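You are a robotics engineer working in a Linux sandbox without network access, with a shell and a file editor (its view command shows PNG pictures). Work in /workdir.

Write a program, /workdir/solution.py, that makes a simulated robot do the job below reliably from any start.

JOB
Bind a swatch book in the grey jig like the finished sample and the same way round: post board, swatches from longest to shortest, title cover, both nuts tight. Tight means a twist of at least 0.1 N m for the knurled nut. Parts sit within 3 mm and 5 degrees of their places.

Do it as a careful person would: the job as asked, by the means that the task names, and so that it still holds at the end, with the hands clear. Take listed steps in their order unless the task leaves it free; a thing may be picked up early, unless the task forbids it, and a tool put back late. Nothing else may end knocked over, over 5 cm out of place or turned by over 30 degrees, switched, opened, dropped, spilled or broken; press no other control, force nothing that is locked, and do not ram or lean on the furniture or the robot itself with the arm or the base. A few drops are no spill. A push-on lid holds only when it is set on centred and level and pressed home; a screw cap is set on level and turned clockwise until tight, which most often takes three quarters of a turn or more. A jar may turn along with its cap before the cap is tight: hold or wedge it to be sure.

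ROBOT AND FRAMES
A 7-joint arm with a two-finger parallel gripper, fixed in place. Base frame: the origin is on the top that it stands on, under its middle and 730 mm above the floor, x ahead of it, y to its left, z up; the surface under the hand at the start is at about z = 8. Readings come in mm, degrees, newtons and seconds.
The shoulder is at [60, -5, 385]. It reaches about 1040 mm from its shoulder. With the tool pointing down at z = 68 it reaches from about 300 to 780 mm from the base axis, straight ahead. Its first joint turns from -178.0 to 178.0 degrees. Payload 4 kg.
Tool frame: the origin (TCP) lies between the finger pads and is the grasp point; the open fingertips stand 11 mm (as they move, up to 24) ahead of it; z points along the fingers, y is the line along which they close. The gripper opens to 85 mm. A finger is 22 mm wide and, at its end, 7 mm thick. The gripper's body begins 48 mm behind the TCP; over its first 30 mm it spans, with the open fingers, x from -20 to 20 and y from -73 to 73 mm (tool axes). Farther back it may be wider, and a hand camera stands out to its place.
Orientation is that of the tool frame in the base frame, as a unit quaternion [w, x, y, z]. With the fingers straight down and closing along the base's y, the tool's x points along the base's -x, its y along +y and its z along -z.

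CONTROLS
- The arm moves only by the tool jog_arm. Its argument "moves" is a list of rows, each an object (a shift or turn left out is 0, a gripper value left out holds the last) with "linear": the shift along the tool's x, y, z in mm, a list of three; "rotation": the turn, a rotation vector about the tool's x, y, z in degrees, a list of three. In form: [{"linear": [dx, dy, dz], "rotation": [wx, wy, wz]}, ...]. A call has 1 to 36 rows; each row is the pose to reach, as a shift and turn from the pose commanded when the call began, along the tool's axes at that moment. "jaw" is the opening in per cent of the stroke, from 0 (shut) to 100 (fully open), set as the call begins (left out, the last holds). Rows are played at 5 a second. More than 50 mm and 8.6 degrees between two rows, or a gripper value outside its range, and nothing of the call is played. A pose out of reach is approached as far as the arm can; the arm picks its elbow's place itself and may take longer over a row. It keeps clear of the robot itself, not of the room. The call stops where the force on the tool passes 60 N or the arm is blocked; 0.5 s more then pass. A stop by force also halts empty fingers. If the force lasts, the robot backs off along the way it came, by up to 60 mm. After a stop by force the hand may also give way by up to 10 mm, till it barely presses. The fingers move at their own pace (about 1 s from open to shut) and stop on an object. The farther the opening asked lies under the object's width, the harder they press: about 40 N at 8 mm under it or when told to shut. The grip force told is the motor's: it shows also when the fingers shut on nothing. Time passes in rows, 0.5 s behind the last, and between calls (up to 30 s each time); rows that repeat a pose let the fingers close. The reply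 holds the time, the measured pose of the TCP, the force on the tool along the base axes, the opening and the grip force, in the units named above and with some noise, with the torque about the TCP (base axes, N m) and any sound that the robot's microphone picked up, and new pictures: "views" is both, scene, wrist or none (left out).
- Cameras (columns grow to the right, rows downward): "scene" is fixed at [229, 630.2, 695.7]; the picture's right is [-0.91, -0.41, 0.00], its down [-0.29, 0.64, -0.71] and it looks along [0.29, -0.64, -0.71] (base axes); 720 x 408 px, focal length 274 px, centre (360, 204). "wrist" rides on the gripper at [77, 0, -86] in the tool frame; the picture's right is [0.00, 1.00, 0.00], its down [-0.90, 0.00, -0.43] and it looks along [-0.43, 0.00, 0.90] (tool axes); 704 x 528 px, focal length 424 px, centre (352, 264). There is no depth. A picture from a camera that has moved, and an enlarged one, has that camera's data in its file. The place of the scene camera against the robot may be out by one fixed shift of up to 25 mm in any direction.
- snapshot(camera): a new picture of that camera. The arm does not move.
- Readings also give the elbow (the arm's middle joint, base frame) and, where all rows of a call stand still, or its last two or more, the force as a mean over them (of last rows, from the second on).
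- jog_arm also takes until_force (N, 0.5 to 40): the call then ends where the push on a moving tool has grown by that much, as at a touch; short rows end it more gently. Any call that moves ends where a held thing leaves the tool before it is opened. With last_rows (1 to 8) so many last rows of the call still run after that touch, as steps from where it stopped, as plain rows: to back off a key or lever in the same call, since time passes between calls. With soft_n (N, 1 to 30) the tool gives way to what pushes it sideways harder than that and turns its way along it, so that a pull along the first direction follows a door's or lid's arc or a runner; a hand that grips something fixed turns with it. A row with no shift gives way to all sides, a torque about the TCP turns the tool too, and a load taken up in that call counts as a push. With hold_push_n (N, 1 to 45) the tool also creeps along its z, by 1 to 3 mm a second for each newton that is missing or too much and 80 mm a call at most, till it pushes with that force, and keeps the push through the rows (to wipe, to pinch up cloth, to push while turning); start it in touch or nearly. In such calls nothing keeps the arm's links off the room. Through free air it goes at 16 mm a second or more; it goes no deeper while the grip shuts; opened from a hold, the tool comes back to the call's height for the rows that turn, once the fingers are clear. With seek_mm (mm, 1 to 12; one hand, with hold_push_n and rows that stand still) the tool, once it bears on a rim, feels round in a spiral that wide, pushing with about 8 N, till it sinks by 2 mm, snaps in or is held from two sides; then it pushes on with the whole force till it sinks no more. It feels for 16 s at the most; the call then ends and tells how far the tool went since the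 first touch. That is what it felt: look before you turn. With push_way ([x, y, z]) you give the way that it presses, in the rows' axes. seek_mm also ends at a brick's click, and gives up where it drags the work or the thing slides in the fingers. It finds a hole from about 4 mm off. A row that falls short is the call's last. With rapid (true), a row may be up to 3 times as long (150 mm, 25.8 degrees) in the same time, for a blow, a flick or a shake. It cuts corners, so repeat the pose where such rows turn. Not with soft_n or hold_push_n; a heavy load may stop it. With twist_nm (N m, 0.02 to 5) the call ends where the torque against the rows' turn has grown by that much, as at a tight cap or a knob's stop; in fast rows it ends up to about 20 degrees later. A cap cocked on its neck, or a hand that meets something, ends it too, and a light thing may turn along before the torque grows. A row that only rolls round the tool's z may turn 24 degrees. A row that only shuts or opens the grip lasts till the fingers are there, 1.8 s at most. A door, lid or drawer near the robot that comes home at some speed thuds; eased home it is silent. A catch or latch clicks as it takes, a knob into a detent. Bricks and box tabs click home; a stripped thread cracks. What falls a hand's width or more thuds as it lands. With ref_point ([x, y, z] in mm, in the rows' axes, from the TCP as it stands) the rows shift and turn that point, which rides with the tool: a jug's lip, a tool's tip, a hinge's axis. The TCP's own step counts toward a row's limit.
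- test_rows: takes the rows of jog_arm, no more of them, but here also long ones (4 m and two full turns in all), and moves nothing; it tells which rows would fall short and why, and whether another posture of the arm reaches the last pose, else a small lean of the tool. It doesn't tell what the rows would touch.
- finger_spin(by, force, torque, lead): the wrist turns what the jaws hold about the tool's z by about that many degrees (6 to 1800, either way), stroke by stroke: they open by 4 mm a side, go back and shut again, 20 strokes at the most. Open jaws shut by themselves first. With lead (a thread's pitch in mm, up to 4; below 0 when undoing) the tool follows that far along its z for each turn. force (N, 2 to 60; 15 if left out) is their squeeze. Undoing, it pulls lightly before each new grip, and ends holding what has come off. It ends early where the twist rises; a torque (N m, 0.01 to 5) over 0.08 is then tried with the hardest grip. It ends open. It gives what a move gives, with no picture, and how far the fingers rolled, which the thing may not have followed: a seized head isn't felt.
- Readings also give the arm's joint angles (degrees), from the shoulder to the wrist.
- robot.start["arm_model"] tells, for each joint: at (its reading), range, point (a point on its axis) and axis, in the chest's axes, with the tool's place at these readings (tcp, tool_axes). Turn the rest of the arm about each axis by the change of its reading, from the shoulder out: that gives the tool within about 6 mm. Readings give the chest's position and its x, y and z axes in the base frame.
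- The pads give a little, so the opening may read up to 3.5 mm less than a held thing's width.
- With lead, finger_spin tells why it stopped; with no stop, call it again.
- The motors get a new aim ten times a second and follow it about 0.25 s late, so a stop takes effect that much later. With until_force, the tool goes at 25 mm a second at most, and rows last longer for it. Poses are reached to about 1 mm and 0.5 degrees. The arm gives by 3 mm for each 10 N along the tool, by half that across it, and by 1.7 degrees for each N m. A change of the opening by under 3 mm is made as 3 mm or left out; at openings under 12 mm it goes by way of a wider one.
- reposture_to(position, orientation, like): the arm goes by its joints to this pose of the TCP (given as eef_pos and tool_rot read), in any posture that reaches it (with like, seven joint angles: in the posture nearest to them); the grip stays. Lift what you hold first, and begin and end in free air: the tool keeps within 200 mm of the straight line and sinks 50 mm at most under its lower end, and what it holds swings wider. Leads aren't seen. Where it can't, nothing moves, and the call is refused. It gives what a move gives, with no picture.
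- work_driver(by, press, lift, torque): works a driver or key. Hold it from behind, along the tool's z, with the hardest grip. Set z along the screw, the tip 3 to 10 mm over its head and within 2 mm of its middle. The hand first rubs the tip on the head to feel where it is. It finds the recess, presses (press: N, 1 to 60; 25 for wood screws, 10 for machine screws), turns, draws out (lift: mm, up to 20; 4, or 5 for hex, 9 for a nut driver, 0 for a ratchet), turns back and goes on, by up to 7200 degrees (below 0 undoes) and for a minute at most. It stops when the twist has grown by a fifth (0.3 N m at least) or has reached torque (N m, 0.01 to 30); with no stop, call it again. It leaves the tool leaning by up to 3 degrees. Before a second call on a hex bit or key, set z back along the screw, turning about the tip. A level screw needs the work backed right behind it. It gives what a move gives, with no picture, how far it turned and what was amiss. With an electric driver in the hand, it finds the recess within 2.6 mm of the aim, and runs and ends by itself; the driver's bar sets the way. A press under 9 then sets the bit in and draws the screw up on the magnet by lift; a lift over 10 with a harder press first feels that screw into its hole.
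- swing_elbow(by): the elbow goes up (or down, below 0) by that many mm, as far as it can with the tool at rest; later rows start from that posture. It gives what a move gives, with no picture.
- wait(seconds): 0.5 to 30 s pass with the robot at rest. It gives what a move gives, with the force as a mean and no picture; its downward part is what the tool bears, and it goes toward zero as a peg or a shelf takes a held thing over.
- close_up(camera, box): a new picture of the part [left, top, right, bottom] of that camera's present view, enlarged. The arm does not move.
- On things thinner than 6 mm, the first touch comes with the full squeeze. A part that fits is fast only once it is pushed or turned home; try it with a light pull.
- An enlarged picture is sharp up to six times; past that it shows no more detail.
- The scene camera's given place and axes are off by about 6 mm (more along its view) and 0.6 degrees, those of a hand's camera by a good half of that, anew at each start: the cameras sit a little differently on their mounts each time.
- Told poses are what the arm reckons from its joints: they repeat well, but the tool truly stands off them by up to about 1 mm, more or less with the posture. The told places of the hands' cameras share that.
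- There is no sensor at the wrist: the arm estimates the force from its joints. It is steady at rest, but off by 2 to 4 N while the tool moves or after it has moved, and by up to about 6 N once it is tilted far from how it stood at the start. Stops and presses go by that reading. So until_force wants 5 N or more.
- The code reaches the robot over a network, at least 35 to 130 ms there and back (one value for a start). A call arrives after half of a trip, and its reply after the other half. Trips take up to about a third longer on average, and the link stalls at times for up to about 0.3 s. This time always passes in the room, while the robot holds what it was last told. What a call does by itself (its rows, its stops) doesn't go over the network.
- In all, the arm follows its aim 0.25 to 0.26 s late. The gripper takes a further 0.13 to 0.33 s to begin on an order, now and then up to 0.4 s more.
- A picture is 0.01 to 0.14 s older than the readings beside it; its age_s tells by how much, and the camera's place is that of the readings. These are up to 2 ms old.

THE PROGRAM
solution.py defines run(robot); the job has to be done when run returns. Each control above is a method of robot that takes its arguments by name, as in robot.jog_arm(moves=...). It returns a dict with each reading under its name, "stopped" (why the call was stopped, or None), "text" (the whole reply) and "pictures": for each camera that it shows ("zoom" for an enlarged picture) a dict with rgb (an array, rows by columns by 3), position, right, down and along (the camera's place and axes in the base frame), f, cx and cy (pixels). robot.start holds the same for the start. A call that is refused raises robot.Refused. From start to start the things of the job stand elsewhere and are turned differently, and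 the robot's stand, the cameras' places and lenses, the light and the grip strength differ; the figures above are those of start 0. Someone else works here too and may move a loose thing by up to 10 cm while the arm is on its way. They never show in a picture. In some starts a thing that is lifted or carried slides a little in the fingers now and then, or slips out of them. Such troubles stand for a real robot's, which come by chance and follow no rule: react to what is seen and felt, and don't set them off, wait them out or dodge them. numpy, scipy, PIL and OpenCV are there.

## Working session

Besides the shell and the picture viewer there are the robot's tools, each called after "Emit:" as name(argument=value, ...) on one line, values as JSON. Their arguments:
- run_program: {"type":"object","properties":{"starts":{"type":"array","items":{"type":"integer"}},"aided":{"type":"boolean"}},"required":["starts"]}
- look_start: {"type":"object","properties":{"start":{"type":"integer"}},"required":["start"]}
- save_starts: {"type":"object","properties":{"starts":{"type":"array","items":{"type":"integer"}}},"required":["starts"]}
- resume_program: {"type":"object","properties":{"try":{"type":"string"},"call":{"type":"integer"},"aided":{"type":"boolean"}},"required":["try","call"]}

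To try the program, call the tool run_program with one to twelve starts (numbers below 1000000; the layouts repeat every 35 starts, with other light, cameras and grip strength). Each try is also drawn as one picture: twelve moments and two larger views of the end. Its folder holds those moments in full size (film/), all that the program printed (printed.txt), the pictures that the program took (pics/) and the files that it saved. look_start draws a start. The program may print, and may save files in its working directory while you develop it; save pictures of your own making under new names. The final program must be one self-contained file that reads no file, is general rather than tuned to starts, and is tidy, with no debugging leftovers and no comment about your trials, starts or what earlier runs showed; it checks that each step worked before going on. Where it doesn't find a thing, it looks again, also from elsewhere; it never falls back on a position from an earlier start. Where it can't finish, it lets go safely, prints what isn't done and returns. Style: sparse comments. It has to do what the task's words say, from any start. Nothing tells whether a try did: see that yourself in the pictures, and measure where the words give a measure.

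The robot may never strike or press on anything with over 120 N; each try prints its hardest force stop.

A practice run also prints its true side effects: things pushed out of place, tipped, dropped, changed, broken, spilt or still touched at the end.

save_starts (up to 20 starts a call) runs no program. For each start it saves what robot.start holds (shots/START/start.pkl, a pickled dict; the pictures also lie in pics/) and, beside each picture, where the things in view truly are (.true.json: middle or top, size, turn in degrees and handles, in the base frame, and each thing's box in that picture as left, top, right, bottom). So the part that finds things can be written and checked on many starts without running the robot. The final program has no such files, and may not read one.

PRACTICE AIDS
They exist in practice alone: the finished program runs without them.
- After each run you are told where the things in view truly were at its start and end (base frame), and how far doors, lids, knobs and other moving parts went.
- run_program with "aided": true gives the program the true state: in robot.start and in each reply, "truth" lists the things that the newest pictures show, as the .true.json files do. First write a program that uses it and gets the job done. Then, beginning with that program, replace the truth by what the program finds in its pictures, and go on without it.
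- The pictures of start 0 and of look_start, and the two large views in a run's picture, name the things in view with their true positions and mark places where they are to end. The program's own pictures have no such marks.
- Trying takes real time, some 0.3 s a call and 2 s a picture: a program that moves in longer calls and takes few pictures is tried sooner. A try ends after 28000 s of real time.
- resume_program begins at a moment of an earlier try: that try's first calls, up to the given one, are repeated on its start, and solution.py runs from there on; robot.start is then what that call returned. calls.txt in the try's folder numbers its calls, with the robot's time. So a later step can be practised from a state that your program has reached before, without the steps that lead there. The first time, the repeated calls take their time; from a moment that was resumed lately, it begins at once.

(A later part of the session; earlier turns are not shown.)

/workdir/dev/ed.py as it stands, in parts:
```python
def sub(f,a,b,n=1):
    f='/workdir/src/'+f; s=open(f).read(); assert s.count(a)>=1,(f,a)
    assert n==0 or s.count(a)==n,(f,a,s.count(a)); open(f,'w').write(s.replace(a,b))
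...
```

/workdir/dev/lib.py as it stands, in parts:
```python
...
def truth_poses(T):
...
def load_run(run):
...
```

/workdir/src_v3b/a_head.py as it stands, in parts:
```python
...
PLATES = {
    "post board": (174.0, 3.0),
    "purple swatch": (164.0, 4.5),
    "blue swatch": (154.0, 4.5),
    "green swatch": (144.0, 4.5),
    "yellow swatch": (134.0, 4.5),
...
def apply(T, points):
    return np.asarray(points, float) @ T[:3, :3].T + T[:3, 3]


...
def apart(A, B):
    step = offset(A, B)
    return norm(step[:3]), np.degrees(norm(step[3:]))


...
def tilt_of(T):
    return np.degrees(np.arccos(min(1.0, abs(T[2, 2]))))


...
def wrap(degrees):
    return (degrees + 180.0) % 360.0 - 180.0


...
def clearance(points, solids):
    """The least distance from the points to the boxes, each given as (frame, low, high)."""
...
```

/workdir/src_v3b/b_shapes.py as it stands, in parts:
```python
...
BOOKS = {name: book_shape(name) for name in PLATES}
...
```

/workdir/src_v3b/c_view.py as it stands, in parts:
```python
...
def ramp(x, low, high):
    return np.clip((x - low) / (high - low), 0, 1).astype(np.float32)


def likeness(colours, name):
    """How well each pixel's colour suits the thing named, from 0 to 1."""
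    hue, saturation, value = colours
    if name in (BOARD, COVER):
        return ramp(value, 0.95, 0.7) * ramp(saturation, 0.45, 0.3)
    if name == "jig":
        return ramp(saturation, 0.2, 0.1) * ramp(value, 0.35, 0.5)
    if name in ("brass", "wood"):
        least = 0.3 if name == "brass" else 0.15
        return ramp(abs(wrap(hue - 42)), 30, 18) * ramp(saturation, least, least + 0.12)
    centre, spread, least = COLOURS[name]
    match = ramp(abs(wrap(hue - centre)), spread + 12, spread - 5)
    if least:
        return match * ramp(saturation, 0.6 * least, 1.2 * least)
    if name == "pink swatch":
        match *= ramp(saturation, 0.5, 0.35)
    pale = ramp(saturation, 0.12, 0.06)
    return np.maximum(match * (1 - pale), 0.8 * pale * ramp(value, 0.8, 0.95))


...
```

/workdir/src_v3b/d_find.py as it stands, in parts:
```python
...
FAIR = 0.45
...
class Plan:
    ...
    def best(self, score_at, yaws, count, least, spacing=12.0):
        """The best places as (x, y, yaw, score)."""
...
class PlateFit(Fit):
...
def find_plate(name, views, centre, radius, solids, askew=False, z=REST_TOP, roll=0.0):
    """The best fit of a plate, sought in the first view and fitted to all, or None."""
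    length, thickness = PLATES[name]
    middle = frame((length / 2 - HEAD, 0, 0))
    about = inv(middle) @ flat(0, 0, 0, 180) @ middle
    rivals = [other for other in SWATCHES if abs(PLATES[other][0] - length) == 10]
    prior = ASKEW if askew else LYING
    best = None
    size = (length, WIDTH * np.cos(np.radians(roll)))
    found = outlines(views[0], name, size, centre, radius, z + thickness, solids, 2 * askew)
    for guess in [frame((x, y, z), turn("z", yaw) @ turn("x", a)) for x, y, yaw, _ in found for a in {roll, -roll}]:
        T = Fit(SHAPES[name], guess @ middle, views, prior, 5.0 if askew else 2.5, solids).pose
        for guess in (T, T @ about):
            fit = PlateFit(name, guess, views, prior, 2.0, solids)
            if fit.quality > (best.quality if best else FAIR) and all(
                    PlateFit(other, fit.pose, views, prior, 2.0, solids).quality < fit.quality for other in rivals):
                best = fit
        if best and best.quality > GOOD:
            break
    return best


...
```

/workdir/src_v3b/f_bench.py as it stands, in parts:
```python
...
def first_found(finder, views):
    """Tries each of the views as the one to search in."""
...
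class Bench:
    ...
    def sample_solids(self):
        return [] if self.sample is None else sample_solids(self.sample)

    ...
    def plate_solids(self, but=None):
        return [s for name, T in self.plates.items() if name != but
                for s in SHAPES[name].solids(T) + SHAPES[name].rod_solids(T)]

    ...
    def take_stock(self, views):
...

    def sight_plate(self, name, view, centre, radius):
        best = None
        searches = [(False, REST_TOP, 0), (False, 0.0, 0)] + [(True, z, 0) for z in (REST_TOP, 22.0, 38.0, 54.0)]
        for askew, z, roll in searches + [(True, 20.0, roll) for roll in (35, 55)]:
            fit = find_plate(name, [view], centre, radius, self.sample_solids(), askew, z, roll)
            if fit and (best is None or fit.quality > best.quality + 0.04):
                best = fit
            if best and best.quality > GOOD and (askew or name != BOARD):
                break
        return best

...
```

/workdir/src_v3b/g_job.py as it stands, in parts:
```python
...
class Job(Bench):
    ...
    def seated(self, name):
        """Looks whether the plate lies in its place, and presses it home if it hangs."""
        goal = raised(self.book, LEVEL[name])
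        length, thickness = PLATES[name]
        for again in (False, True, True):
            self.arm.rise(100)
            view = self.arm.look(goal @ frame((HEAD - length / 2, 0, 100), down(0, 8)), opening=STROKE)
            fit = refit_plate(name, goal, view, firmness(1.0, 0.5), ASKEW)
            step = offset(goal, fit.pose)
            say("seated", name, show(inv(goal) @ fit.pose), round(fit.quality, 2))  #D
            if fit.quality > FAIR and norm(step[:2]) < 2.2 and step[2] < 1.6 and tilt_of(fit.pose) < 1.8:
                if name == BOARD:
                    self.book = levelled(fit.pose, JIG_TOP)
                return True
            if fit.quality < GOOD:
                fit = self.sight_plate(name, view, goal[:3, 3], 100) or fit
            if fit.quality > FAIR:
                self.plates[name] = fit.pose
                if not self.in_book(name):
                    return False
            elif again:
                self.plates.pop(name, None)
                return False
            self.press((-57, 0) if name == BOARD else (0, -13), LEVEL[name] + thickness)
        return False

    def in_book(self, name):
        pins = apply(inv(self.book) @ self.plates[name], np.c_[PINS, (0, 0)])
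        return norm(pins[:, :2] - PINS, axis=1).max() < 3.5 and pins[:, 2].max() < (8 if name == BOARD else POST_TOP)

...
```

```bash
cd /workdir; sed -n 330,660p src/g_job.py; cat build.py; cat dev/faults.py; cat dev/ov.sh dev/ev.sh dev/lib.py
```

```text
    def nut_takes(self, nut):
        yaws = self.arm.bearing(nut[:3, 3]) + np.arange(-150, 151, 10)
        if tilt_of(nut) > 10:
            yaws = np.degrees(np.arctan2(nut[1, 2], nut[0, 2])) + np.array([0, 180])
        return [nut_take(nut, yaw, pitch) for yaw, pitch in grid(yaws, range(-36, 37, 4))]

    def choose_take(self, nut, view=None, takes=None):
        arm, solids = self.arm, self.obstacles(nut[:3, 3], nut=nut)
        hand = hand_points(NUT_OPENING)
        tips = grid(np.linspace(-12, 12, 7), [-24, -20, -16, -13, 13, 16, 20, 24], [tip_ahead(NUT_OPENING) - 4])
        options = []
        for take in takes or self.nut_takes(nut):
            strain = arm.strain(take, backed(take, 60), backed(take, HOVER - 15))
            options.append((6 * strain + 100 * (strain > 1) + 0.25 * abs(lean_of(take)) + 0.01 * abs(arm.roll_of(take))
                            + self.tried(take), take))

        def surcharge(take):
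            cost = 3 * np.clip(4 - clearance(apply(take, hand), solids), 0, 12)
            cost += sum(10 * max(0, 3 - clearance(apply(backed(take, by), hand), solids)) for by in (28, 45, 60))
            return cost + (0 if view is None else 30 * share([view], "wood", apply(take, tips), [nut_solid(nut)]))

        cost, take = cheapest(options, surcharge)
        say("nut take", show(take), round(cost, 1))  #D
        return take

    def pick_nut(self):
        """Takes a loose nut; returns the grip."""
        arm = self.arm
        self.false_nuts = []
        if self.round or not self.nuts:
            self.locate_nut()
        for _ in range(6):
            expected = self.nuts[0]
            arm.rise(TRAVEL)
            view = arm.look(backed(self.choose_take(expected), HOVER - 15), opening=66)
            self.nuts.pop(0)
            fit = refit_loose_nut(expected, view)
            say("hover nut", show(fit.pose), round(fit.quality, 2))  #D
            if fit.quality > 0.6:
                nut = fit.pose
                self.note_nuts([nut])
                take = self.choose_take(nut, view)
                shallow = apply(raised(take, nut_depth(nut) - 2), hand_points(NUT_OPENING))
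                if tilt_of(nut) < 70 or clearance(shallow, self.obstacles(nut[:3, 3], nut=nut)) > 0.5:
                    return self.take_nut(take)
                self.free_nut(nut)
                continue
            self.lost = expected
            nearby = self.sight_nuts(view, expected[:3, 3], 130)
            self.false_nuts.append(expected[:3, 3])
            if not nearby:
                self.locate_nut()
        raise Trouble("the nut is not where it was seen")

    def hover_over(self, take, opening):
        above = backed(take, 60)
        self.arm.move(raised(above, max(self.arm.aim[2, 3] - above[2, 3], 0)), above, opening=opening)

    def free_nut(self, nut):
        """Takes a nut that has rolled against something by its faces, and sets it down in the open."""
        arm, solids = self.arm, self.obstacles(nut[:3, 3], nut=nut)
        way = unit(np.cross(nut[:3, 2], UP))
        way = max((way, -way), key=lambda way: clearance(nut[None, :3, 3] + 25 * way, solids))
        yaws = np.degrees(np.arctan2(way[1], way[0])) + np.arange(-30, 31, 15)
        take = self.choose_take(nut, takes=[frame(turn("z", yaw) @ (6, 0, 0)) @ nut_take(nut, yaw + about, pitch)
                                            for yaw, about, pitch in grid(yaws, [0, 180], range(-24, 25, 8))])
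        self.hover_over(take, 26)
        arm.move(backed(take, 28), hold=1)
        arm.feel(arm.trimmed(take), step=2.5)
        arm.grip(NUT_H - 5.5)
        there = frame(40 * way) @ arm.aim
        arm.move(raised(arm.aim, 12), raised(there, 12), step=10)
        arm.feel(there)
        self.let_go(26)
        self.nuts[0] = frame(40 * way) @ nut

    def grasp_nut(self, take):
        arm = self.arm
        arm.grip(2 * NUT_R - 5.5)
        if not arm.holds() or abs(arm.opening - 19) > 2.5:
            self.fail(take, "the fingers missed the nut")

    def take_nut(self, take):
        arm, nut = self.arm, self.nuts[0]
        self.hover_over(take, NUT_OPENING + 6)
        fit = refit_loose_nut(nut, arm.look(backed(take, 28)))
        say("close nut", show(fit.pose), round(fit.quality, 2))  #D
        if fit.quality < FAIR:
            raise Trouble("the nut has moved")
        nut = self.nuts[0] = fit.pose
        yaw = heading(take)
        if tilt_of(nut) > 10:
            yaw += wrap(2 * (np.degrees(np.arctan2(nut[1, 2], nut[0, 2])) - yaw)) / 2
        take = nut_take(nut, yaw, lean_of(take))
        arm.move(backed(take, 26), opening=NUT_OPENING, hold=2)
        if arm.feel(arm.trimmed(take), step=2.5) and arm.aim[2, 3] - take[2, 3] > nut_depth(nut) - 1.5:
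            self.fail(take, "something is in the way beside the nut")
        self.grasp_nut(take)
        # The nut's frame is set square to the fingers, with z up or else away from the camera.
        axis = turn("z", -yaw) @ nut[:3, 2]
        tipped = (np.degrees(np.arctan2(axis[0], axis[2])) + 135) % 180 - 135
        grip = inv(frame(nut[:3, 3], turn("z", yaw) @ turn("y", tipped))) @ arm.pose
        self.nuts.pop(0)
        self.lift(NUT_LIFT)
        return grip

    def route(self, goal):
        """Tool poses that take a held nut to goal, no higher than the things on the way ask for."""
        arm = self.arm
        hand = hand_points(2 * NUT_R)
        way = [arm.aim] + arm.rows_to([goal], 20)
        height, poses = arm.aim[2, 3], []
        for T, ahead in zip(way, way[1:]):
            solids = self.obstacles(ahead[:3, 3]) + [(frame(REST_TOP * UP), *TABLE[1:])]
            while height < TRAVEL and clearance(apply(raised(ahead, height - ahead[2, 3]), hand), solids) < 12:
                height += 4
            poses.append(raised(T, height - T[2, 3]))
        return poses + [raised(goal, max(0, height - goal[2, 3])), goal]

    def held_nut(self, grip, view):
        """The grip as it is now, as far as the view can tell."""
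        nut, seen = view.tool @ inv(grip), True
        if abs(facing(view, nut)) > 0.3:
            fit = refit_nut(nut, view, firmness((2, 0.3, 1.0), (0.1, 1.0, 0.1)), firmness((8, 0.5, 6), (1, 20, 0.1)))
            nut, seen = fit.pose, fit.quality > 0.35
            say("held nut", show(inv(fit.pose) @ view.tool), round(fit.quality, 2))  #D
        if not (seen and self.arm.holds()):
            raise Trouble("the nut is not properly in the fingers")
        return inv(nut) @ view.tool

    def best_yaw(self, place, *tools):
        """The frame at that place, turned so that the tool poses given in it are easy and clear."""
        solids = self.obstacles(place) + [TABLE]
        hand = np.vstack([apply(T, hand_points(NUT_OPENING)) for T in tools])
        options = []
        for yaw in range(-180, 180, 15):
            spot = flat(*place, yaw_of(self.book) + yaw)
            strain = self.arm.strain(*[raised(spot @ T, by) for T in tools for by in (0, 40)])
            options.append((6 * strain + 100 * (strain > 1) + 0.01 * abs(self.arm.roll_of(spot @ tools[0])), spot))
        high = hand[hand[:, 2] > 8]
        cost, spot = cheapest(options, lambda spot: 3 * np.clip(6 - clearance(apply(spot, high), solids), 0, 30))
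        say("yaw", show(spot), round(cost, 1))  #D
        return spot

    def regrip_nut(self, grip):
        """Sets the nut on the cover, flat or on its side, and swings the loosened fingers round it towards upright."""
        arm, lean = self.arm, lean_of(grip)
        quarters = np.sign(lean) * ((abs(lean) + 35) // 90)
        rest = frame((NUT_R if quarters % 2 else NUT_H / 2) * UP, turn("y", 90 * quarters))
        leans = (-TURNING_LEAN, 0, TURNING_LEAN) if quarters else (0,)
        spot = self.best_yaw(apply(self.book, (0, 8, BOOK_TOP)), rest @ grip, *[nut_take(rest, 0, a) for a in leans])
        nut = spot @ rest
        grip = self.held_nut(grip, arm.look(*self.route(raised(nut, NUT_LIFT) @ grip), step=25, swing=6))
        arm.move(raised(nut, 6) @ grip, step=8)
        arm.feel(arm.trimmed(raised(nut, -1.5) @ grip), step=1.5)
        self.way_back = None
        arm.grip(2 * NUT_R + 6)
        takes = [nut_take(nut, yaw_of(spot), a) for a in np.linspace(lean_of(arm.aim), -TURNING_LEAN * np.sign(quarters), 12)]
        arm.move(*takes, swing=5)
        arm.move(arm.trimmed(takes[-1]), hold=1)
        self.grasp_nut(takes[-1])
        grip = inv(nut) @ arm.pose
        self.lift(NUT_LIFT)
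        return grip

    def set_nut(self, k, grip):
        """Lowers the nut onto the post; returns the grip, and the nut's pose if the thread has caught it."""
        arm = self.arm
        post = self.best_yaw(apply(self.book, (*PINS[k], THREAD_START + NUT_H / 2)), grip)
        tip = POST_TOP - THREAD_START
        view = arm.look(*self.route(raised(post, CARRY - JIG_TOP - THREAD_START) @ grip), step=25)
        grip = self.held_nut(grip, view)
        book = self.sight_posts(view, [nut_solid(view.tool @ inv(grip))] + self.screwed_solids())
        post[:2, 3] = apply(book, (*PINS[k], 0))[:2]
        for dx, dy in NUDGES:
            aim = frame((dx, dy, 0)) @ post
            grip = self.held_nut(grip, arm.look(raised(aim, tip + 5) @ grip, step=15))
            if not fit_for_post(grip):
                return grip, None
            arm.move(arm.trimmed(raised(aim, tip + 2) @ grip), hold=1)
            # A nut that the thread has caught would lift the book with it.
            way_back, self.way_back = self.way_back, None
            arm.feel(arm.trimmed(raised(aim, -4.5) @ grip), step=1.2)
            view = arm.look(free=False)
            grip = self.held_nut(grip, view)
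            nut = view.tool @ inv(grip)
            say("nut at", show(inv(post) @ nut))  #D
            if -2.4 < nut[2, 3] - post[2, 3] < tip - 0.9:
                return grip, nut
            arm.move(raised(arm.aim, 14), step=5)
            self.way_back = way_back
            if nut[2, 3] < post[2, 3]:
                # It slid down the post: the thread only starts from the nut's other face.
                return frame(rotation=turn("y", 180)) @ grip, None
        raise Trouble("the nut does not go onto the post")

    def start_nut(self, k, grip):
        for _ in range(9):
            if fit_for_post(grip):
                grip, nut = self.set_nut(k, grip)
                if nut is not None:
                    self.let_go(NUT_OPENING + 4)
                    return nut
            grip = self.regrip_nut(grip)
        raise Trouble("the thread does not take the nut")

    def sight_screwed(self, k):
        """The pose of the nut on this post, or None if there is none."""
        seat = self.book @ frame((*PINS[k], BOOK_TOP + NUT_H / 2))
        self.arm.rise(105)
        views = [self.arm.look(seat @ frame((x, 0, 62), down(0)), opening=60) for x in (-45, 0)]
        fit = max((NutFit(raised(seat, z), views, firmness((2, 2, 3), 0.3), 1.0) for z in (0, 2, 4, 6)),
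                  key=lambda fit: fit.score("rim"))
        say("screwed", show(inv(seat) @ fit.pose), round(fit.score("rim"), 2))  #D
        return fit.pose if fit.score("rim") > FAIR and norm((fit.pose - seat)[:2, 3]) < 3 else None

    def gap_under(self, nut):
        return nut[2, 3] - NUT_H / 2 - JIG_TOP - BOOK_TOP

    def reach_for(self, nut, roll=0.0):
        arm = self.arm
        T = nut_take(levelled(nut, nut[2, 3] - min(self.gap_under(nut), 0)), arm.bearing(nut[:3, 3]) + roll, 0)
        self.unwind()
        arm.rise(T[2, 3] + 22)
        arm.move(raised(T, 22), opening=NUT_OPENING + 4, hold=2)
        arm.move(raised(T, 14))
        if arm.feel(arm.trimmed(T)) and arm.aim[2, 3] > T[2, 3] + 3:
            raise Trouble("something is in the way beside the post")

    def run_down(self, nut):
        """Spins the nut until it resists; tells whether it did."""
        self.reach_for(nut)
        for _ in range(2 + int(max(self.gap_under(nut), 0) / 2)):
            self.arm.spin(1800, TWIST)
            if self.arm.reply["stopped"]:
                return True
        return False

    def take_off(self, nut):
        """Unscrews a nut that does not run down; returns the grip."""
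        arm = self.arm
        self.reach_for(nut)
        for _ in range(5):
            arm.spin(-1800, 1.0)
            if arm.holds():
                arm.move(raised(arm.aim, NUT_LIFT), step=5)
                return nut_take(np.eye(4), 0, 0)
        raise Trouble("the nut does not come off the post")

    def screw_on(self, k):
        nut = self.sight_screwed(k) if self.round else None
        for anew in (False, False, True, False):
            if nut is None or anew:
                nut = self.start_nut(k, self.pick_nut() if nut is None else self.take_off(nut))
            resists = self.run_down(nut)
            self.let_go(NUT_OPENING + 4)
            nut = self.sight_screwed(k)
            if nut is not None and resists and self.gap_under(nut) < 2.2:
                self.screwed[k] = nut
                return
        raise Trouble("the nut does not screw down")

    def snug(self, k):
        """Twists with the hardest grip until the pads slide over the knurling."""
        arm = self.arm
        self.reach_for(self.screwed[k], -20)
        arm.grip(0)
        if not arm.holds():
            raise Trouble("the fingers missed the nut")
        arm.move(arm.aim @ flat(0, 0, 0, 50), free=False, swing=3)
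        self.let_go(NUT_OPENING + 4)
        self.tight.append(k)

    # ------------------------------------------------------------ the whole

    def recover(self):
        """Puts back what the hand holds, and brings the hand up."""
        arm = self.arm
        arm.aim = arm.pose
        if arm.holds() and self.way_back is not None:
            arm.rise(self.way_back[2, 3] + 70)
            arm.move(raised(self.way_back, arm.aim[2, 3] - self.way_back[2, 3]), raised(self.way_back, 30), step=25)
            arm.feel(self.way_back)
        self.lost = arm.pose
        if arm.holds():
            self.let_go(min(STROKE, arm.opening + 12))
        self.way_back = None
        arm.move(backed(arm.aim, 20), step=10)
        arm.rise(TRAVEL)

    def attempt(self, step, *arguments):
        self.failed = []
        for self.round in range(TRIES):
            try:
                self.unwind()
                return step(*arguments)
            except self.troubles as trouble:
                reason = trouble
                say("TROUBLE", arguments, trouble)  #D
            for _ in range(3):
                with suppress(*self.troubles):
                    self.recover()
                    break
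        raise Trouble(reason)

    def work(self):
        self.attempt(self.survey)
        for name in PLATES:
            self.attempt(self.bind, name)
        for step in (self.screw_on, self.snug):
            for k in (0, 1):
                self.attempt(step, k)
        self.arm.move(raised(self.arm.aim, 100))


def run(robot):
    job = Job(robot)
    try:
        job.work()
        print("The swatch book is bound and both nuts are tight.")
    except job.troubles as trouble:
        left = [name for name in PLATES if name not in job.bound] + ["nut"] * (2 - len(job.tight))
        print(f"Stopped because {trouble}. Not done: {', '.join(left)}.")
import glob,sys,re
src=''.join(open(f).read() for f in sorted(glob.glob('/workdir/src/*.py')))
if 'final' in sys.argv:
    src=''.join(l for l in src.splitlines(True) if not l.rstrip().endswith('#D'))
else:
    for f in sys.argv[1:]: src+='\n'+open(f).read()
    src+='\n'+open('/workdir/dev/debug.py').read()
compile(src,'solution.py','exec')
open('/workdir/solution.py','w').write(src.rstrip()+'\n')
print(len(src.splitlines()),'lines')
# practice only: opens the fingers on the way, to exercise the recoveries
FAULT = dict(plate=0.5, nut=0.8, per_part=1, per_nut=2, far=520)
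class Faulty:
    def __init__(s, robot):
        s._r = robot; s.start = robot.start; s.Refused = robot.Refused; s.last = robot.start; s.jaw = 100; s.left = None; s.was = False
        s.rng = np.random.default_rng(int(robot.start['pictures']['wrist']['rgb'].astype(np.int64).sum()) + FAULT.get('seed', 0)); s.done = {}; s.job = None
    def __getattr__(s, name):
        f = getattr(s._r, name)
        def call(**kw):
            s.last = f(**kw); return s.last
        return call
    def jog_arm(s, **kw):
        job = JOBS[-1] if JOBS else None
        holding = job is not None and job.way_back is not None and s.last['gripper_force'] > 4 and s.last['width'] > 3
        if holding and not s.was:
            nut = len(job.bound) == len(PLATES); key = (len(job.bound), len(job.screwed))
            s.left = None
            if s.done.get(key, 0) < FAULT['per_nut' if nut else 'per_part'] and s.rng.random() < FAULT['nut' if nut else 'plate']:
                s.left = s.rng.uniform(25, FAULT['far']); s.key = key
        s.was = holding
        s.jaw = kw.get('jaw', s.jaw)
        if holding and s.left is not None and 'until_force' not in kw:
            Ts = [np.eye(4)] + [nudged(np.eye(4), np.r_[m['linear'], np.radians(m['rotation'])]) for m in kw['moves']]
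            for k in range(1, len(Ts)):
                s.left -= apart(Ts[k - 1], Ts[k])[0]
                if s.left < 0:
                    s.left = None; s.done[s.key] = s.done.get(s.key, 0) + 1
                    rows = lambda A, Bs: [{'linear': offset(A, B)[:3].tolist(), 'rotation': np.degrees(offset(A, B)[3:]).tolist()} for B in Bs]
                    j = max(0, k - 2)
                    if j: s._r.jog_arm(moves=rows(Ts[0], Ts[1:j + 1]))
                    s._r.jog_arm(moves=rows(Ts[j], Ts[j + 1:k + 2]), jaw=min(100, (s.last['width'] + 6) / 0.852))
                    r = dict(s._r.jog_arm(moves=rows(Ts[0], [Ts[0]] * 3), jaw=s.jaw))
                    r['stopped'] = 'INJECTED the held thing left the tool'; s.last = r
                    return r
        s.last = s._r.jog_arm(**kw); return s.last
JOBS = []
_Job = Job
class Job(_Job):
    def __init__(s, robot):
        super().__init__(Faulty(robot)); JOBS.append(s)
#!/bin/bash
for d in /workdir/runs/$1_*; do echo "== ${d##*/} $(tail -n1 $d/printed.txt | cut -c1-60)"; awk '/^[0-9]+ /{n=$1} /TROUBLE|## drag|reposture|Error/{print n, $0}' $d/log.txt | grep -v "^[0-9] [0-9] reposture" | sed -e 's/the arm stopped: //; s/; the commanded.*//; s/## TROUBLE //; s/ the held thing left the tool//; s/[0-9]* reposture.*/reposture/; s/## drag \[[^]]*\]/drag/; s/ swatch//g; s/[(),'"'"']//g; s/  */ /g; s/INJECTED/INJ/; s/stopped in row/SLIP/' | cut -c1-70 | tr '\n' ';'; echo; done
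#!/bin/bash
# ev.sh run from to : compact event view between call numbers
awk -v a=$2 -v b=$3 '/^[0-9]+ /{n=$1} n>=a && n<=b' /workdir/runs/$1/log.txt | grep -v "^    plate\|^    nut\|^    jig\|^    sample\|TEXT stopped\|TRUTH ('\(slat\|second\|finished\)" | sed -e "s/jog_arm {'moves': /{/; s/ M \[[^]]*\]//; s/'views': 'wrist'/V/; s/; the commanded pose.*//; s/the force on the tool changed by as much as was asked/force/; s/ q \[[^]]*\]//; s/ t [0-9.]* / /; s/'until_force'/uf/; s/'jaw'/jaw/; s/^ *TRUTH/  T/; s/\.0\([],)]\)/\1/g; s/  */ /g; s/, 'push_way[^]]*\]//" | grep -v "${4:-XXXX}" | cut -c1-150
import glob,sys,pickle,json,time,os
for f in sorted(glob.glob('/workdir/src/*.py')): exec(compile(open(f).read(),f,'exec'))
from lg import *
np.set_printoptions(suppress=True,linewidth=170,precision=2)
TOLD=frame((76.9,0,-85.9),np.array([[0,1,0],[-.9025,0,-.4307],[-.4307,0,.9025]]).T)
LN={int(v[0]):k for k,v in PLATES.items()}
def truth_poses(T):
    out={};nuts=[]
    for t in T:
        if 'size' not in t: continue
        L=int(t['size'][0]); c=t['centre']
        if t['name'] in('paper swatch','title cover','post board'): out[LN[L]]=flat(c[0],c[1],8,t['yaw']+180)@frame((L/2-47,0,0))
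        if t['name']=='knurled nut': nuts.append(np.array(c[:2]))
        if t['name']=='finished sample': out['sample']=flat(c[0],c[1],25,t['yaw']+180)@frame((40,0,0))
    return out,nuts
def draw(v,items,scale=1):
    im=cv2.resize(v.rgb[:,:,::-1].astype(np.uint8),None,fx=scale,fy=scale,interpolation=cv2.INTER_CUBIC)
    for sh,T in items:
        p,_,w,_=sh.seen_from(apply(inv(T),v.eye),v.focal); P=apply(T,p); ok=v.shows(P)
        for u in (v.project(P)[ok]+.5)*scale-.5: cv2.circle(im,(int(round(u[0]*16)),int(round(u[1]*16))),10,(0,255,0),-1,cv2.LINE_AA,4)
    cs,_=cv2.findContours((v.room>0).astype(np.uint8),cv2.RETR_LIST,cv2.CHAIN_APPROX_SIMPLE)
    cv2.drawContours(im,[c*scale for c in cs],-1,(0,255,255),1)
    return im
def show(T): return np.r_[T[:3,3],Rotation.from_matrix(T[:3,:3]).as_euler('xyz',degrees=True)]

NOTES=[]
def note(*a): NOTES.append(a)
def flush(pre='   '):
    for a in NOTES: print(pre,*a)
    NOTES.clear()
import re
def load_run(run):
    P=dict(pickle.load(open(f'/workdir/runs/{run}/pics.pkl','rb')))
    log=open(f'/workdir/runs/{run}/log.txt').read()
    def dec(n):
        p=dict(P[n]['pictures']['wrist']); p['rgb']=cv2.imdecode(p['rgb'],1); return p
    def tool(n):
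        w,x,y,z=P[n]['tool_rot']; return frame(P[n]['eef_pos'],Rotation.from_quat([x,y,z,w]).as_matrix())
    ns=sorted(P)[:6]; M=[inv(tool(n))@camera_frame(P[n]['pictures']['wrist']) for n in ns]
    cam=Camera(nudged(M[0],np.median([offset(M[0],T) for T in M],0)))
    m=re.search(r'## cal \[(.*?)\]',log); c=np.array(m.group(1).split(),float)
    cam.correction=frame(c[:3],Rotation.from_euler('xyz',c[3:],degrees=True).as_matrix()); cam.calibrated=True
    view=lambda n: View(dec(n),P[n]['width'],cam)
    m=re.search(r'## jig \[(.*?)\] sample \[(.*?)\]',log)
    pose=lambda s:(lambda c: frame(c[:3],Rotation.from_euler('xyz',c[3:],degrees=True).as_matrix()))(np.array(s.split(),float))
    return P,view,pose(m.group(1)),pose(m.group(2)),log
def say(*a): NOTES.append(('##',)+a)
```

```bash
cd /workdir/dev; cat ed.py; cat > /tmp/e1.py <<'EOF'
from ed import *
sub('c_view.py','''    match = ramp(abs(wrap(hue - centre)), spread + 12, spread - 5)
    if least:''','''    match = ramp(abs(wrap(hue - centre)), spread + 12, spread - 5)
    if name == "orange swatch":
        # Orange turns yellow only as it burns out.
        match *= ramp(hue + 60 * saturation, 92, 83)
    if least:''')
sub('d_find.py','''    rivals = [other for other in SWATCHES if abs(PLATES[other][0] - length) == 10]
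''','''    # A plate's shape fits onto a longer one's face far better than the other way round.
    rivals = {other: 0.85 if PLATES[other][0] > length else 1 for other in SWATCHES if abs(PLATES[other][0] - length) == 10}
''')
sub('d_find.py','''                    PlateFit(other, fit.pose, views, prior, 2.0, solids).quality < fit.quality for other in rivals):
''','''                    PlateFit(other, fit.pose, views, prior, 2.0, solids).quality < most * fit.quality
                    for other, most in rivals.items()):
''')
sub('f_bench.py','''        for name in PLATES:
            fit = first_found(lambda vs: find_plate(name, vs, self.centre, 450, self.sample_solids(), name == BOARD), views)
''','''        for name in PLATES:
            solids = self.sample_solids() + self.plate_solids(name)
            fit = first_found(lambda vs: find_plate(name, vs, self.centre, 450, solids, name == BOARD), views)
''')
sub('f_bench.py','''    def sight_plate(self, name, view, centre, radius):
''','''    def is_bound(self, pose):
        """Whether what was fitted at this pose is really a part of the book."""
        return bool(self.bound) and clearance(apply(pose, [(0, 0, 1.0)]), BOOKS[self.bound[-1]].solids(self.book)) < -0.3

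    def sight_plate(self, name, view, centre, radius):
''')
sub('f_bench.py','''            if fit and (best is None or fit.quality > best.quality + 0.04):
''','''            if fit and not self.is_bound(fit.pose) and (best is None or fit.quality > best.quality + 0.04):
''')
EOF
PYTHONPATH=. python3 /tmp/e1.py; cat t_hue.py | head -50; ls; ls /workdir/shots | wc -l
```

```text
def sub(f,a,b,n=1):
    f='/workdir/src/'+f; s=open(f).read(); assert s.count(a)>=1,(f,a)
    assert n==0 or s.count(a)==n,(f,a,s.count(a)); open(f,'w').write(s.replace(a,b))
def span(f,a,b,new):
    f='/workdir/src/'+f; s=open(f).read(); i=s.index(a); j=s.index(b,i) if b else len(s); open(f,'w').write(s[:i]+new+s[j:])
from lib import *
pose=lambda s:(lambda c: frame(c[:3],Rotation.from_euler('xyz',c[3:],degrees=True).as_matrix()))(np.array(s.split(),float))
rows=[];Z=[]
for d in sorted(glob.glob('/workdir/runs/01[4-9]_*')):
    run=os.path.basename(d)
    try: P,view,jig,sample,log=load_run(run)
    except Exception as e: continue
    n=0; seen=set()
    for l in log.splitlines():
        m=re.match(r'(\d+) ',l)
        if m: n=int(m.group(1))
        m=re.match(r'## seated (.*?) \[(.*?)\] (.*)',l)
        if m and float(m.group(3))>0.45: Z.append((float(m.group(2).split()[2]),run,m.group(1)))
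        m=re.match(r'## (hover|seated) (yellow swatch|orange swatch) \[(.*?)\] (.*)',l)
        if m and float(m.group(4))>0.6 and m.group(1,2) not in seen:
            seen.add(m.group(1,2)); name=m.group(2); T=pose(m.group(3))
            if m.group(1)=='seated': T=raised(jig@BOARD_IN_JIG,LEVEL[name])@T
            v=view(n); L=PLATES[name][0]
            pts=apply(T,grid(np.linspace(HEAD-L+14,HEAD-5,12),[-24,-9,5,20],[4.5])); pts=pts[v.shows(pts)]; px=v.project(pts)
            c=[v.sample(k,px) for k in v.colours]; rgb=v.sample(v.rgb,px)
            rows.append((name[:3],run,np.percentile(c[0],[10,50,90]),np.median(c[1]),np.median(c[2]),np.median(rgb,0)))
pickle.dump(rows,open('/tmp/hue.pkl','wb'))
np.set_printoptions(precision=0)
for k in('yel','ora'):
    R=sorted([r for r in rows if r[0]==k],key=lambda r:r[2][1]); print(k,len(R))
    for r in R[:7]+R[len(R)//2:len(R)//2+2]+R[-9:]: print('  ',r[1],r[2],round(r[3],2),round(r[4],2),r[5])
Z.sort(); print(len(Z),Z[:8],np.percentile([z[0] for z in Z],[1,5,50,95,99]))
base0.py
cal4.npz
cal_007_start0.pkl
cal_007_start14.pkl
cal_007_start16.pkl
cal_007_start25.pkl
cal_007_start3.pkl
cal_007_start8.pkl
cal_008_start4.pkl
col.py
cor_007_start0.pkl
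cor_007_start14.pkl
cor_007_start16.pkl
cor_007_start25.pkl
cor_007_start3.pkl
cor_007_start8.pkl
cor_008_start4.pkl
crop.py
debug.py
ed.py
ev.sh
exp1.py
exp2.py
exp3.py
faults.py
geo0.py
geo1.py
geo2.py
lg.py
lib.py
lv.sh
m.py
ov.sh
pv.py
t_bias.py
t_cal.py
t_col.py
t_drags.py
t_elbow.py
t_even.py
t_find.py
t_held.py
t_hue.py
t_jig.py
t_jig2.py
t_lean.py
t_letter.py
t_plan.py
t_sight.py
t_steep.py
t_tail.py
t_tip.py
t_v2.py
38
```

```bash
cd /workdir; grep -n "orange" runs/019_start49/log.txt | cut -c1-220 | head -60; cat dev/t_sight.py; cat dev/debug.py
```

```text
23:    plate orange swatch [ 740.96 -215.61    7.32    0.97   -0.26    2.04] 0.86 [0.92, 0.6, 0.87, 0.95, 0.94, 0.0] 0.98
25:    plate orange swatch [ 740.51 -215.13    8.26    0.72   -0.27    2.06] 0.85 [0.92, 0.64, 0.78, 0.95, 0.94, 0.0] 0.98
27:    plate orange swatch [ 710.48 -216.3     8.21   -0.78    0.28 -177.95] 0.3 [0.64, 0.92, 0.95, 0.84, 0.07, 0.0] 0.98
28:    plate orange swatch [ 695.02 -218.24    5.     -0.68   -0.29 -178.54] 0.36 [0.69, 0.22, 0.94, 0.84, 0.26, 0.0] 0.98
69:    plate orange swatch [ 740.39 -215.97    8.83    0.17   -0.24    1.9 ] 0.87 [0.92, 0.63, 0.89, 0.95, 0.94, 0.0] 0.98
72:    plate orange swatch [ 740.37 -215.95    8.85    0.17   -0.25    1.9 ] 0.87 [0.92, 0.62, 0.89, 0.95, 0.94, 0.0] 0.98
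75:    plate orange swatch [ 740.15 -215.02    9.51    1.     -0.11    1.88] 0.65 [0.93, 0.17, 0.89, 0.95, 0.94, 0.0] 0.95
78:    plate orange swatch [ 737.5  -210.56    8.81   -0.15   -0.14    1.82] 0.81 [0.92, 0.66, 0.6, 0.94, 0.94, 0.0] 0.98
81:    plate orange swatch [ 740.98 -215.63    7.3     0.99   -0.27    2.04] 0.86 [0.92, 0.6, 0.87, 0.95, 0.94, 0.0] 0.98
83:    plate orange swatch [ 740.03 -215.75    9.62    0.11   -0.28    1.93] 0.89 [0.92, 0.69, 0.89, 0.95, 0.94, 0.0] 0.98
85:    plate orange swatch [ 709.95 -216.77    9.63   -0.14    0.29 -178.15] 0.33 [0.69, 0.92, 0.95, 0.89, 0.08, 0.0] 0.98
86:    plate orange swatch [ 740.32 -215.36    8.53    0.54   -0.07    1.84] 0.57 [0.93, 0.08, 0.89, 0.95, 0.94, 0.0] 0.95
88:    plate orange swatch [ 737.28 -210.36    9.13   -0.07   -0.16    1.84] 0.81 [0.92, 0.68, 0.61, 0.94, 0.94, 0.0] 0.98
90:    plate orange swatch [ 740.04 -215.76    9.61    0.11   -0.28    1.93] 0.89 [0.92, 0.69, 0.89, 0.95, 0.94, 0.0] 0.98
92:    plate orange swatch [ 709.96 -216.77    9.6    -0.14    0.29 -178.15] 0.33 [0.69, 0.92, 0.95, 0.89, 0.08, 0.0] 0.98
93:    plate orange swatch [ 740.31 -215.34    8.57    0.56   -0.07    1.83] 0.58 [0.93, 0.09, 0.89, 0.95, 0.94, 0.0] 0.95
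95:    plate orange swatch [ 737.3  -210.4     9.09   -0.04   -0.17    1.85] 0.81 [0.92, 0.69, 0.6, 0.94, 0.94, 0.0] 0.98
97:    plate orange swatch [ 740.5  -215.11    8.28    0.7    -0.27    2.05] 0.84 [0.92, 0.61, 0.77, 0.95, 0.94, 0.0] 0.98
99:    plate orange swatch [ 710.48 -216.3     8.2    -0.77    0.28 -177.96] 0.3 [0.65, 0.92, 0.95, 0.84, 0.07, 0.0] 0.98
100:    plate orange swatch [ 689.97 -217.96    6.12   -0.73   -0.03 -178.23] 0.32 [0.44, 0.09, 0.94, 0.83, 0.41, 0.0] 0.89
129:    plate orange swatch [ 736.53 -214.48    8.71    0.84   -0.45    2.03] 0.88 [0.97, 0.61, 0.85, 0.98, 0.94, 0.0] 0.99
131:    plate orange swatch [ 736.55 -214.52    8.6     0.68   -0.61    2.08] 0.88 [0.97, 0.61, 0.85, 0.98, 0.94, 0.0] 0.99
133:    plate orange swatch [ 706.6  -215.78    8.1    -0.77    0.69 -177.9 ] 0.33 [0.64, 0.97, 0.96, 0.87, 0.09, 0.0] 0.98
134:    plate orange swatch [ 690.94 -216.8     6.68   -0.4    -0.63 -178.6 ] 0.32 [0.68, 0.12, 0.97, 0.86, 0.27, 0.0] 0.98
135:    plate orange swatch [ 736.55 -214.52    8.59    0.67   -0.61    2.08] 0.88 [0.97, 0.61, 0.85, 0.98, 0.94, 0.0] 0.99
137:    plate orange swatch [ 706.6  -215.78    8.1    -0.78    0.69 -177.9 ] 0.33 [0.63, 0.97, 0.96, 0.87, 0.09, 0.0] 0.98
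138:    plate orange swatch [ 736.55 -214.52    8.59    0.67   -0.61    2.09] 0.88 [0.97, 0.61, 0.85, 0.98, 0.94, 0.0] 0.99
140:    plate orange swatch [ 706.6  -215.78    8.09   -0.75    0.7  -177.9 ] 0.33 [0.64, 0.97, 0.96, 0.87, 0.09, 0.0] 0.98
141:    plate orange swatch [ 736.55 -214.52    8.59    0.67   -0.61    2.08] 0.88 [0.97, 0.61, 0.85, 0.98, 0.94, 0.0] 0.99
143:    plate orange swatch [ 706.6  -215.77    8.11   -0.78    0.69 -177.91] 0.33 [0.64, 0.97, 0.95, 0.87, 0.09, 0.0] 0.98
144:    plate orange swatch [ 690.91 -216.79    6.67   -0.39   -0.71 -178.66] 0.33 [0.69, 0.13, 0.97, 0.86, 0.26, 0.0] 0.98
464:    plate orange swatch [ 567.07 -159.26   19.21    0.74    0.47   -0.05] 0.47 [0.84, 0.35, 0.95, 0.46, 0.53, 0.0] 0.89
466:    plate orange swatch [ 543.43 -153.35   -1.57   -0.05   -0.16   -0.12] 0.31 [0.25, 0.0, 0.95, 0.15, 0.57, 0.0] 0.88
467:    plate orange swatch [ 570.49 -160.49   25.21   -0.26   -0.38   -0.22] 0.65 [0.84, 0.64, 0.95, 0.89, 0.58, 0.0] 0.89
469:    plate orange swatch [ 598.85 -161.69   29.12    4.18  -10.2    -2.58] 0.33 [0.94, 0.14, 0.86, 0.69, 0.34, 0.0] 0.76
470:    plate orange swatch [ 559.81 -161.01   27.82   -2.7    -2.42   -0.73] 0.42 [0.33, 0.0, 0.95, 0.88, 0.44, 0.0] 0.88
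471:    plate orange swatch [ 522.77 -160.69   27.5     4.8     3.16  179.12] 0.31 [0.0, 0.33, 0.88, 0.95, 0.22, 0.0] 0.85
472:    plate orange swatch [ 570.52 -160.48   25.16   -0.22   -0.3    -0.19] 0.6 [0.81, 0.63, 0.95, 0.89, 0.48, 0.0] 0.89
474:    plate orange swatch [ 599.   -161.62   28.83    4.68  -10.76   -2.77] 0.33 [0.94, 0.26, 0.86, 0.68, 0.27, 0.0] 0.76
475:    plate orange swatch [ 540.61 -162.56   36.12    7.03   -8.78 -178.18] 0.31 [0.0, 0.84, 0.59, 0.95, 0.15, 0.0] 0.86
476:    plate orange swatch [ 570.72 -161.22   29.67   -6.51    3.65    0.6 ] 0.64 [0.71, 0.0, 0.95, 0.88, 0.72, 0.0] 0.88
478:    plate orange swatch [ 553.44 -160.39   26.52   20.78   -2.82   -0.49] 0.39 [0.28, 0.0, 0.87, 0.95, 0.4, 0.0] 0.88
479:    plate orange swatch [ 572.73 -160.73   26.21   -0.97    0.82   -0.01] 0.72 [0.81, 0.69, 0.95, 0.89, 0.7, 0.0] 0.89
483:    plate orange swatch [ 571.8  -160.6    26.51   -0.17    0.61   -0.16] 0.71 [0.93, 0.55, 0.95, 0.95, 0.65, 0.0] 0.94
484:    plate orange swatch [ 571.76 -160.62   26.     -2.39    1.1    -0.17] 0.72 [0.93, 0.53, 0.95, 0.95, 0.68, 0.0] 0.94
485:    plate orange swatch [ 571.59 -160.68   32.29   17.06    1.42   -0.26] 0.5 [0.86, 0.37, 0.74, 0.95, 0.44, 0.0] 0.94
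486:    plate orange swatch [ 571.61 -160.29   28.82    7.15    4.91   -0.65] 0.43 [0.67, 0.53, 0.38, 0.95, 0.41, 0.0] 0.94
487:## seated orange swatch [ 0.6   0.07 -2.49 -0.17  0.61 -0.03] 0.71
from lib import *
def say(*a): pass
class B(Bench):
    def __init__(s): pass
for run in sys.argv[1:]:
    run,rng=run.split(':'); a,b,st=map(int,rng.split('-'))
    P,view,jig,sample,log=load_run(run)
    s=B(); s.sample=sample; s.jig=jig; s.book=levelled(jig,0)@BOARD_IN_JIG; s.lost=None; s.bound=list(PLATES); s.false_nuts=[]; s.screwed={}
    for n in [n for n in sorted(P) if a<=n<=b and P[n]['gripper_force']<4][::st]:
        v=view(n); s.nuts=[]
        truth=[(np.array(t['centre']),t.get('tilt')) for t in P[n]['truth'] if t['name']=='knurled nut']
        s.screwed={k:frame(c) for k,(c,_) in enumerate(truth) if c[2]>50 and norm(apply(inv(s.book),c)[:2]-PINS,axis=1).min()<3}
        truth=[(c,t) for c,t in truth if v.shows(c[None]*1.0)[0] and not any(norm(c-T[:3,3])<1 for T in s.screwed.values())]
        t=time.time(); s.sight_nuts(v,v.eye*(1,1,0),1.1*v.eye[2]); out=[]
        for T in s.nuts:
            d=min([norm(T[:3,3]-c) for c,_ in truth]+[999]); out.append('%s d%.0f t%.0f'%('' if d<12 else 'FALSE'+str(np.round(T[:3,3])),d,tilt_of(T)))
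        print(n,'eye %.0f'%v.eye[2],[(list(map(int,c)),t) for c,t in truth],out,'%.1fs'%(time.time()-t))
import time as _time, pickle as _pickle
np.set_printoptions(suppress=True, linewidth=200, precision=2)
_OUT = open("log.txt", "w"); _PICS = []; _T0 = _time.time(); _N = [0]
def show(T): return None if T is None else np.r_[T[:3, 3], Rotation.from_matrix(T[:3, :3]).as_euler('xyz', degrees=True)]
def note(*a): print("   ", *a, file=_OUT, flush=True)
def say(*a): print("##", *a, file=_OUT, flush=True)
def keep(tag, obj): _PICS.append((tag, obj))
class Proxy:
    def __init__(s, robot): s._r = robot; s.start = robot.start; s.Refused = robot.Refused
    def __getattr__(s, name):
        f = getattr(s._r, name)
        def call(**kw):
            r = f(**kw); _N[0] += 1
            opt = {k: (len(v) if k == 'moves' else (round(v, 1) if isinstance(v, float) else v)) for k, v in kw.items() if k not in ('position', 'orientation', 'like')}
            if 'eef_pos' in r:
                print(_N[0], name, opt, 't', r['t'], r['eef_pos'], 'F', r['force'], 'M', r['ft_torque'], 'w', r['width'], r['gripper_force'], 'q', [round(q) for q in r['joint angles']], r['stopped'] or '', file=_OUT, flush=True)
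                known = ('t', 'eef_pos', 'tool_rot', 'force', 'mean force', 'ft_torque', 'width', 'gripper_force', 'joint angles', 'elbow', 'chest position', 'chest axes', "joints allow a turn about the tool's z of")
                extra = [l for l in r['text'].splitlines() if l.split(':')[0] not in known]
                if extra: print('      TEXT', ' | '.join(extra)[:600], file=_OUT, flush=True)
            else: print(_N[0], name, opt, r['text'][:600], file=_OUT, flush=True)
            if r.get('pictures'):
                q = dict(r); q['pictures'] = {c: {k: (cv2.imencode('.png', v)[1] if k == 'rgb' else v) for k, v in p.items()} for c, p in r['pictures'].items()}
                _PICS.append((_N[0], q))
                for t in r.get('truth', []) if isinstance(r.get('truth'), list) else []:
                    key = (t['name'], tuple(t.get('size', ()))); val = (t['centre'], t.get('yaw'), t.get('tilt'), t.get('foot_top_z'))
                    if val not in _SEEN.setdefault(key, []):
                        _SEEN[key] = _SEEN[key][-1 if 'nut' in key[0] else 99:] + [val]; print('      TRUTH', key, val, file=_OUT, flush=True)
            return r
        return call
_SEEN = {}
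_run = run
def run(robot):
    import traceback
    try: _run(Proxy(robot))
    except BaseException:
        traceback.print_exc(file=_OUT); print(traceback.format_exc()[-600:])
    finally:
        say('real', round(_time.time() - _T0)); _pickle.dump(_PICS, open('pics.pkl', 'wb'))
```

```bash
cd /workdir/dev; cat > /tmp/e2.py <<'EOF'
from ed import *
sub('g_job.py','''            if fit.quality > FAIR and norm(step[:2]) < 2.2 and step[2] < 1.6 and tilt_of(fit.pose) < 1.8:''',
'''            if fit.quality > FAIR and norm(step[:2]) < 2.2 and -2.0 < step[2] < 1.6 and tilt_of(fit.pose) < 1.8:''')
sub('g_job.py','''            if fit.quality > FAIR:
                self.plates[name] = fit.pose
                if not self.in_book(name):''','''            if fit.quality > FAIR and not self.is_bound(fit.pose):
                self.plates[name] = fit.pose
                if not self.in_book(name):''')
EOF
PYTHONPATH=. python3 /tmp/e2.py
cat > t_stock.py <<'EOF'
from lib import *
from multiprocessing import Pool
def say(*a): pass
class B(Bench):
    def __init__(s): pass
def one(run):
    try: P,view,jig,sample,log=load_run(run)
    except Exception as e: return run+' -'
    ns=[n for n in sorted(P)][:6]
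    views=[view(n) for n in ns[1:]]+[view(ns[0])]
    truth={}
    for n in ns: truth.update(truth_poses(P[n].get('truth',[]))[0])
    s=B(); s.plates={}; s.nuts=[]; s.bound=[]; s.sample=sample
    c=np.array([T[:3,3] for k,T in truth.items() if k in SWATCHES]); s.centre=(c.min(0)+c.max(0))/2*(1,1,0)
    t=time.time(); s.take_stock(views); out=[]
    for k in PLATES:
        if k not in s.plates: out.append(k+' MISSING')
        elif k in truth:
            d,a=apart(s.plates[k],truth[k])
            if k==COVER and a>90: a=180-a
            if d>3 or a>3: out.append('%s off %.0f %.0f'%(k,d,a))
    return '%s %s nuts %d jig %.1f %.0fs'%(run,out,len(s.nuts),-1 if s.jig is None else norm((s.jig-jig)[:3,3]),time.time()-t)
if __name__=='__main__':
    runs=[os.path.basename(d) for g in sys.argv[1:] for d in sorted(glob.glob('/workdir/runs/'+g))]
    with Pool(os.cpu_count()) as p:
        for r in p.imap(one,runs): print(r,flush=True)
EOF
nproc; OMP_NUM_THREADS=1 timeout 560 python3 t_stock.py '019_*' '018_*'
```

```text
2
019_start40 [] nuts 2 jig 0.0 36s
019_start41 ['post board off 5 5'] nuts 2 jig 0.0 10s
019_start42 ['post board off 5 7'] nuts 2 jig 0.0 12s
019_start43 ['post board off 6 14'] nuts 2 jig 0.1 9s
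019_start44 [] nuts 2 jig 0.0 12s
019_start45 [] nuts 2 jig 0.0 9s
019_start46 [] nuts 2 jig 0.1 8s
019_start47 ['post board off 3 3'] nuts 2 jig 0.0 9s
019_start48 ['post board off 6 5'] nuts 2 jig 0.0 9s
019_start49 ['orange swatch off 4 1'] nuts 2 jig 0.0 9s
019_start50 [] nuts 2 jig 0.1 12s
019_start51 ['post board off 7 14'] nuts 2 jig 0.0 9s
018_start24 ['post board off 6 15'] nuts 2 jig 0.0 10s
018_start26 ['post board off 4 4'] nuts 2 jig 0.0 9s
018_start27 [] nuts 2 jig 0.0 10s
018_start32 [] nuts 2 jig 0.0 9s
018_start33 [] nuts 2 jig 0.0 10s
018_start34 [] nuts 2 jig 0.1 9s
018_start35 [] nuts 2 jig 0.0 11s
018_start36 [] nuts 2 jig 0.0 10s
018_start37 [] nuts 2 jig 0.0 9s
018_start38 [] nuts 2 jig 0.0 8s
018_start39 [] nuts 2 jig 0.0 8s
018_start40 -
```

```bash
cd /workdir; cp -r src src_v3c; python3 build.py
```

```text
2007 lines
```

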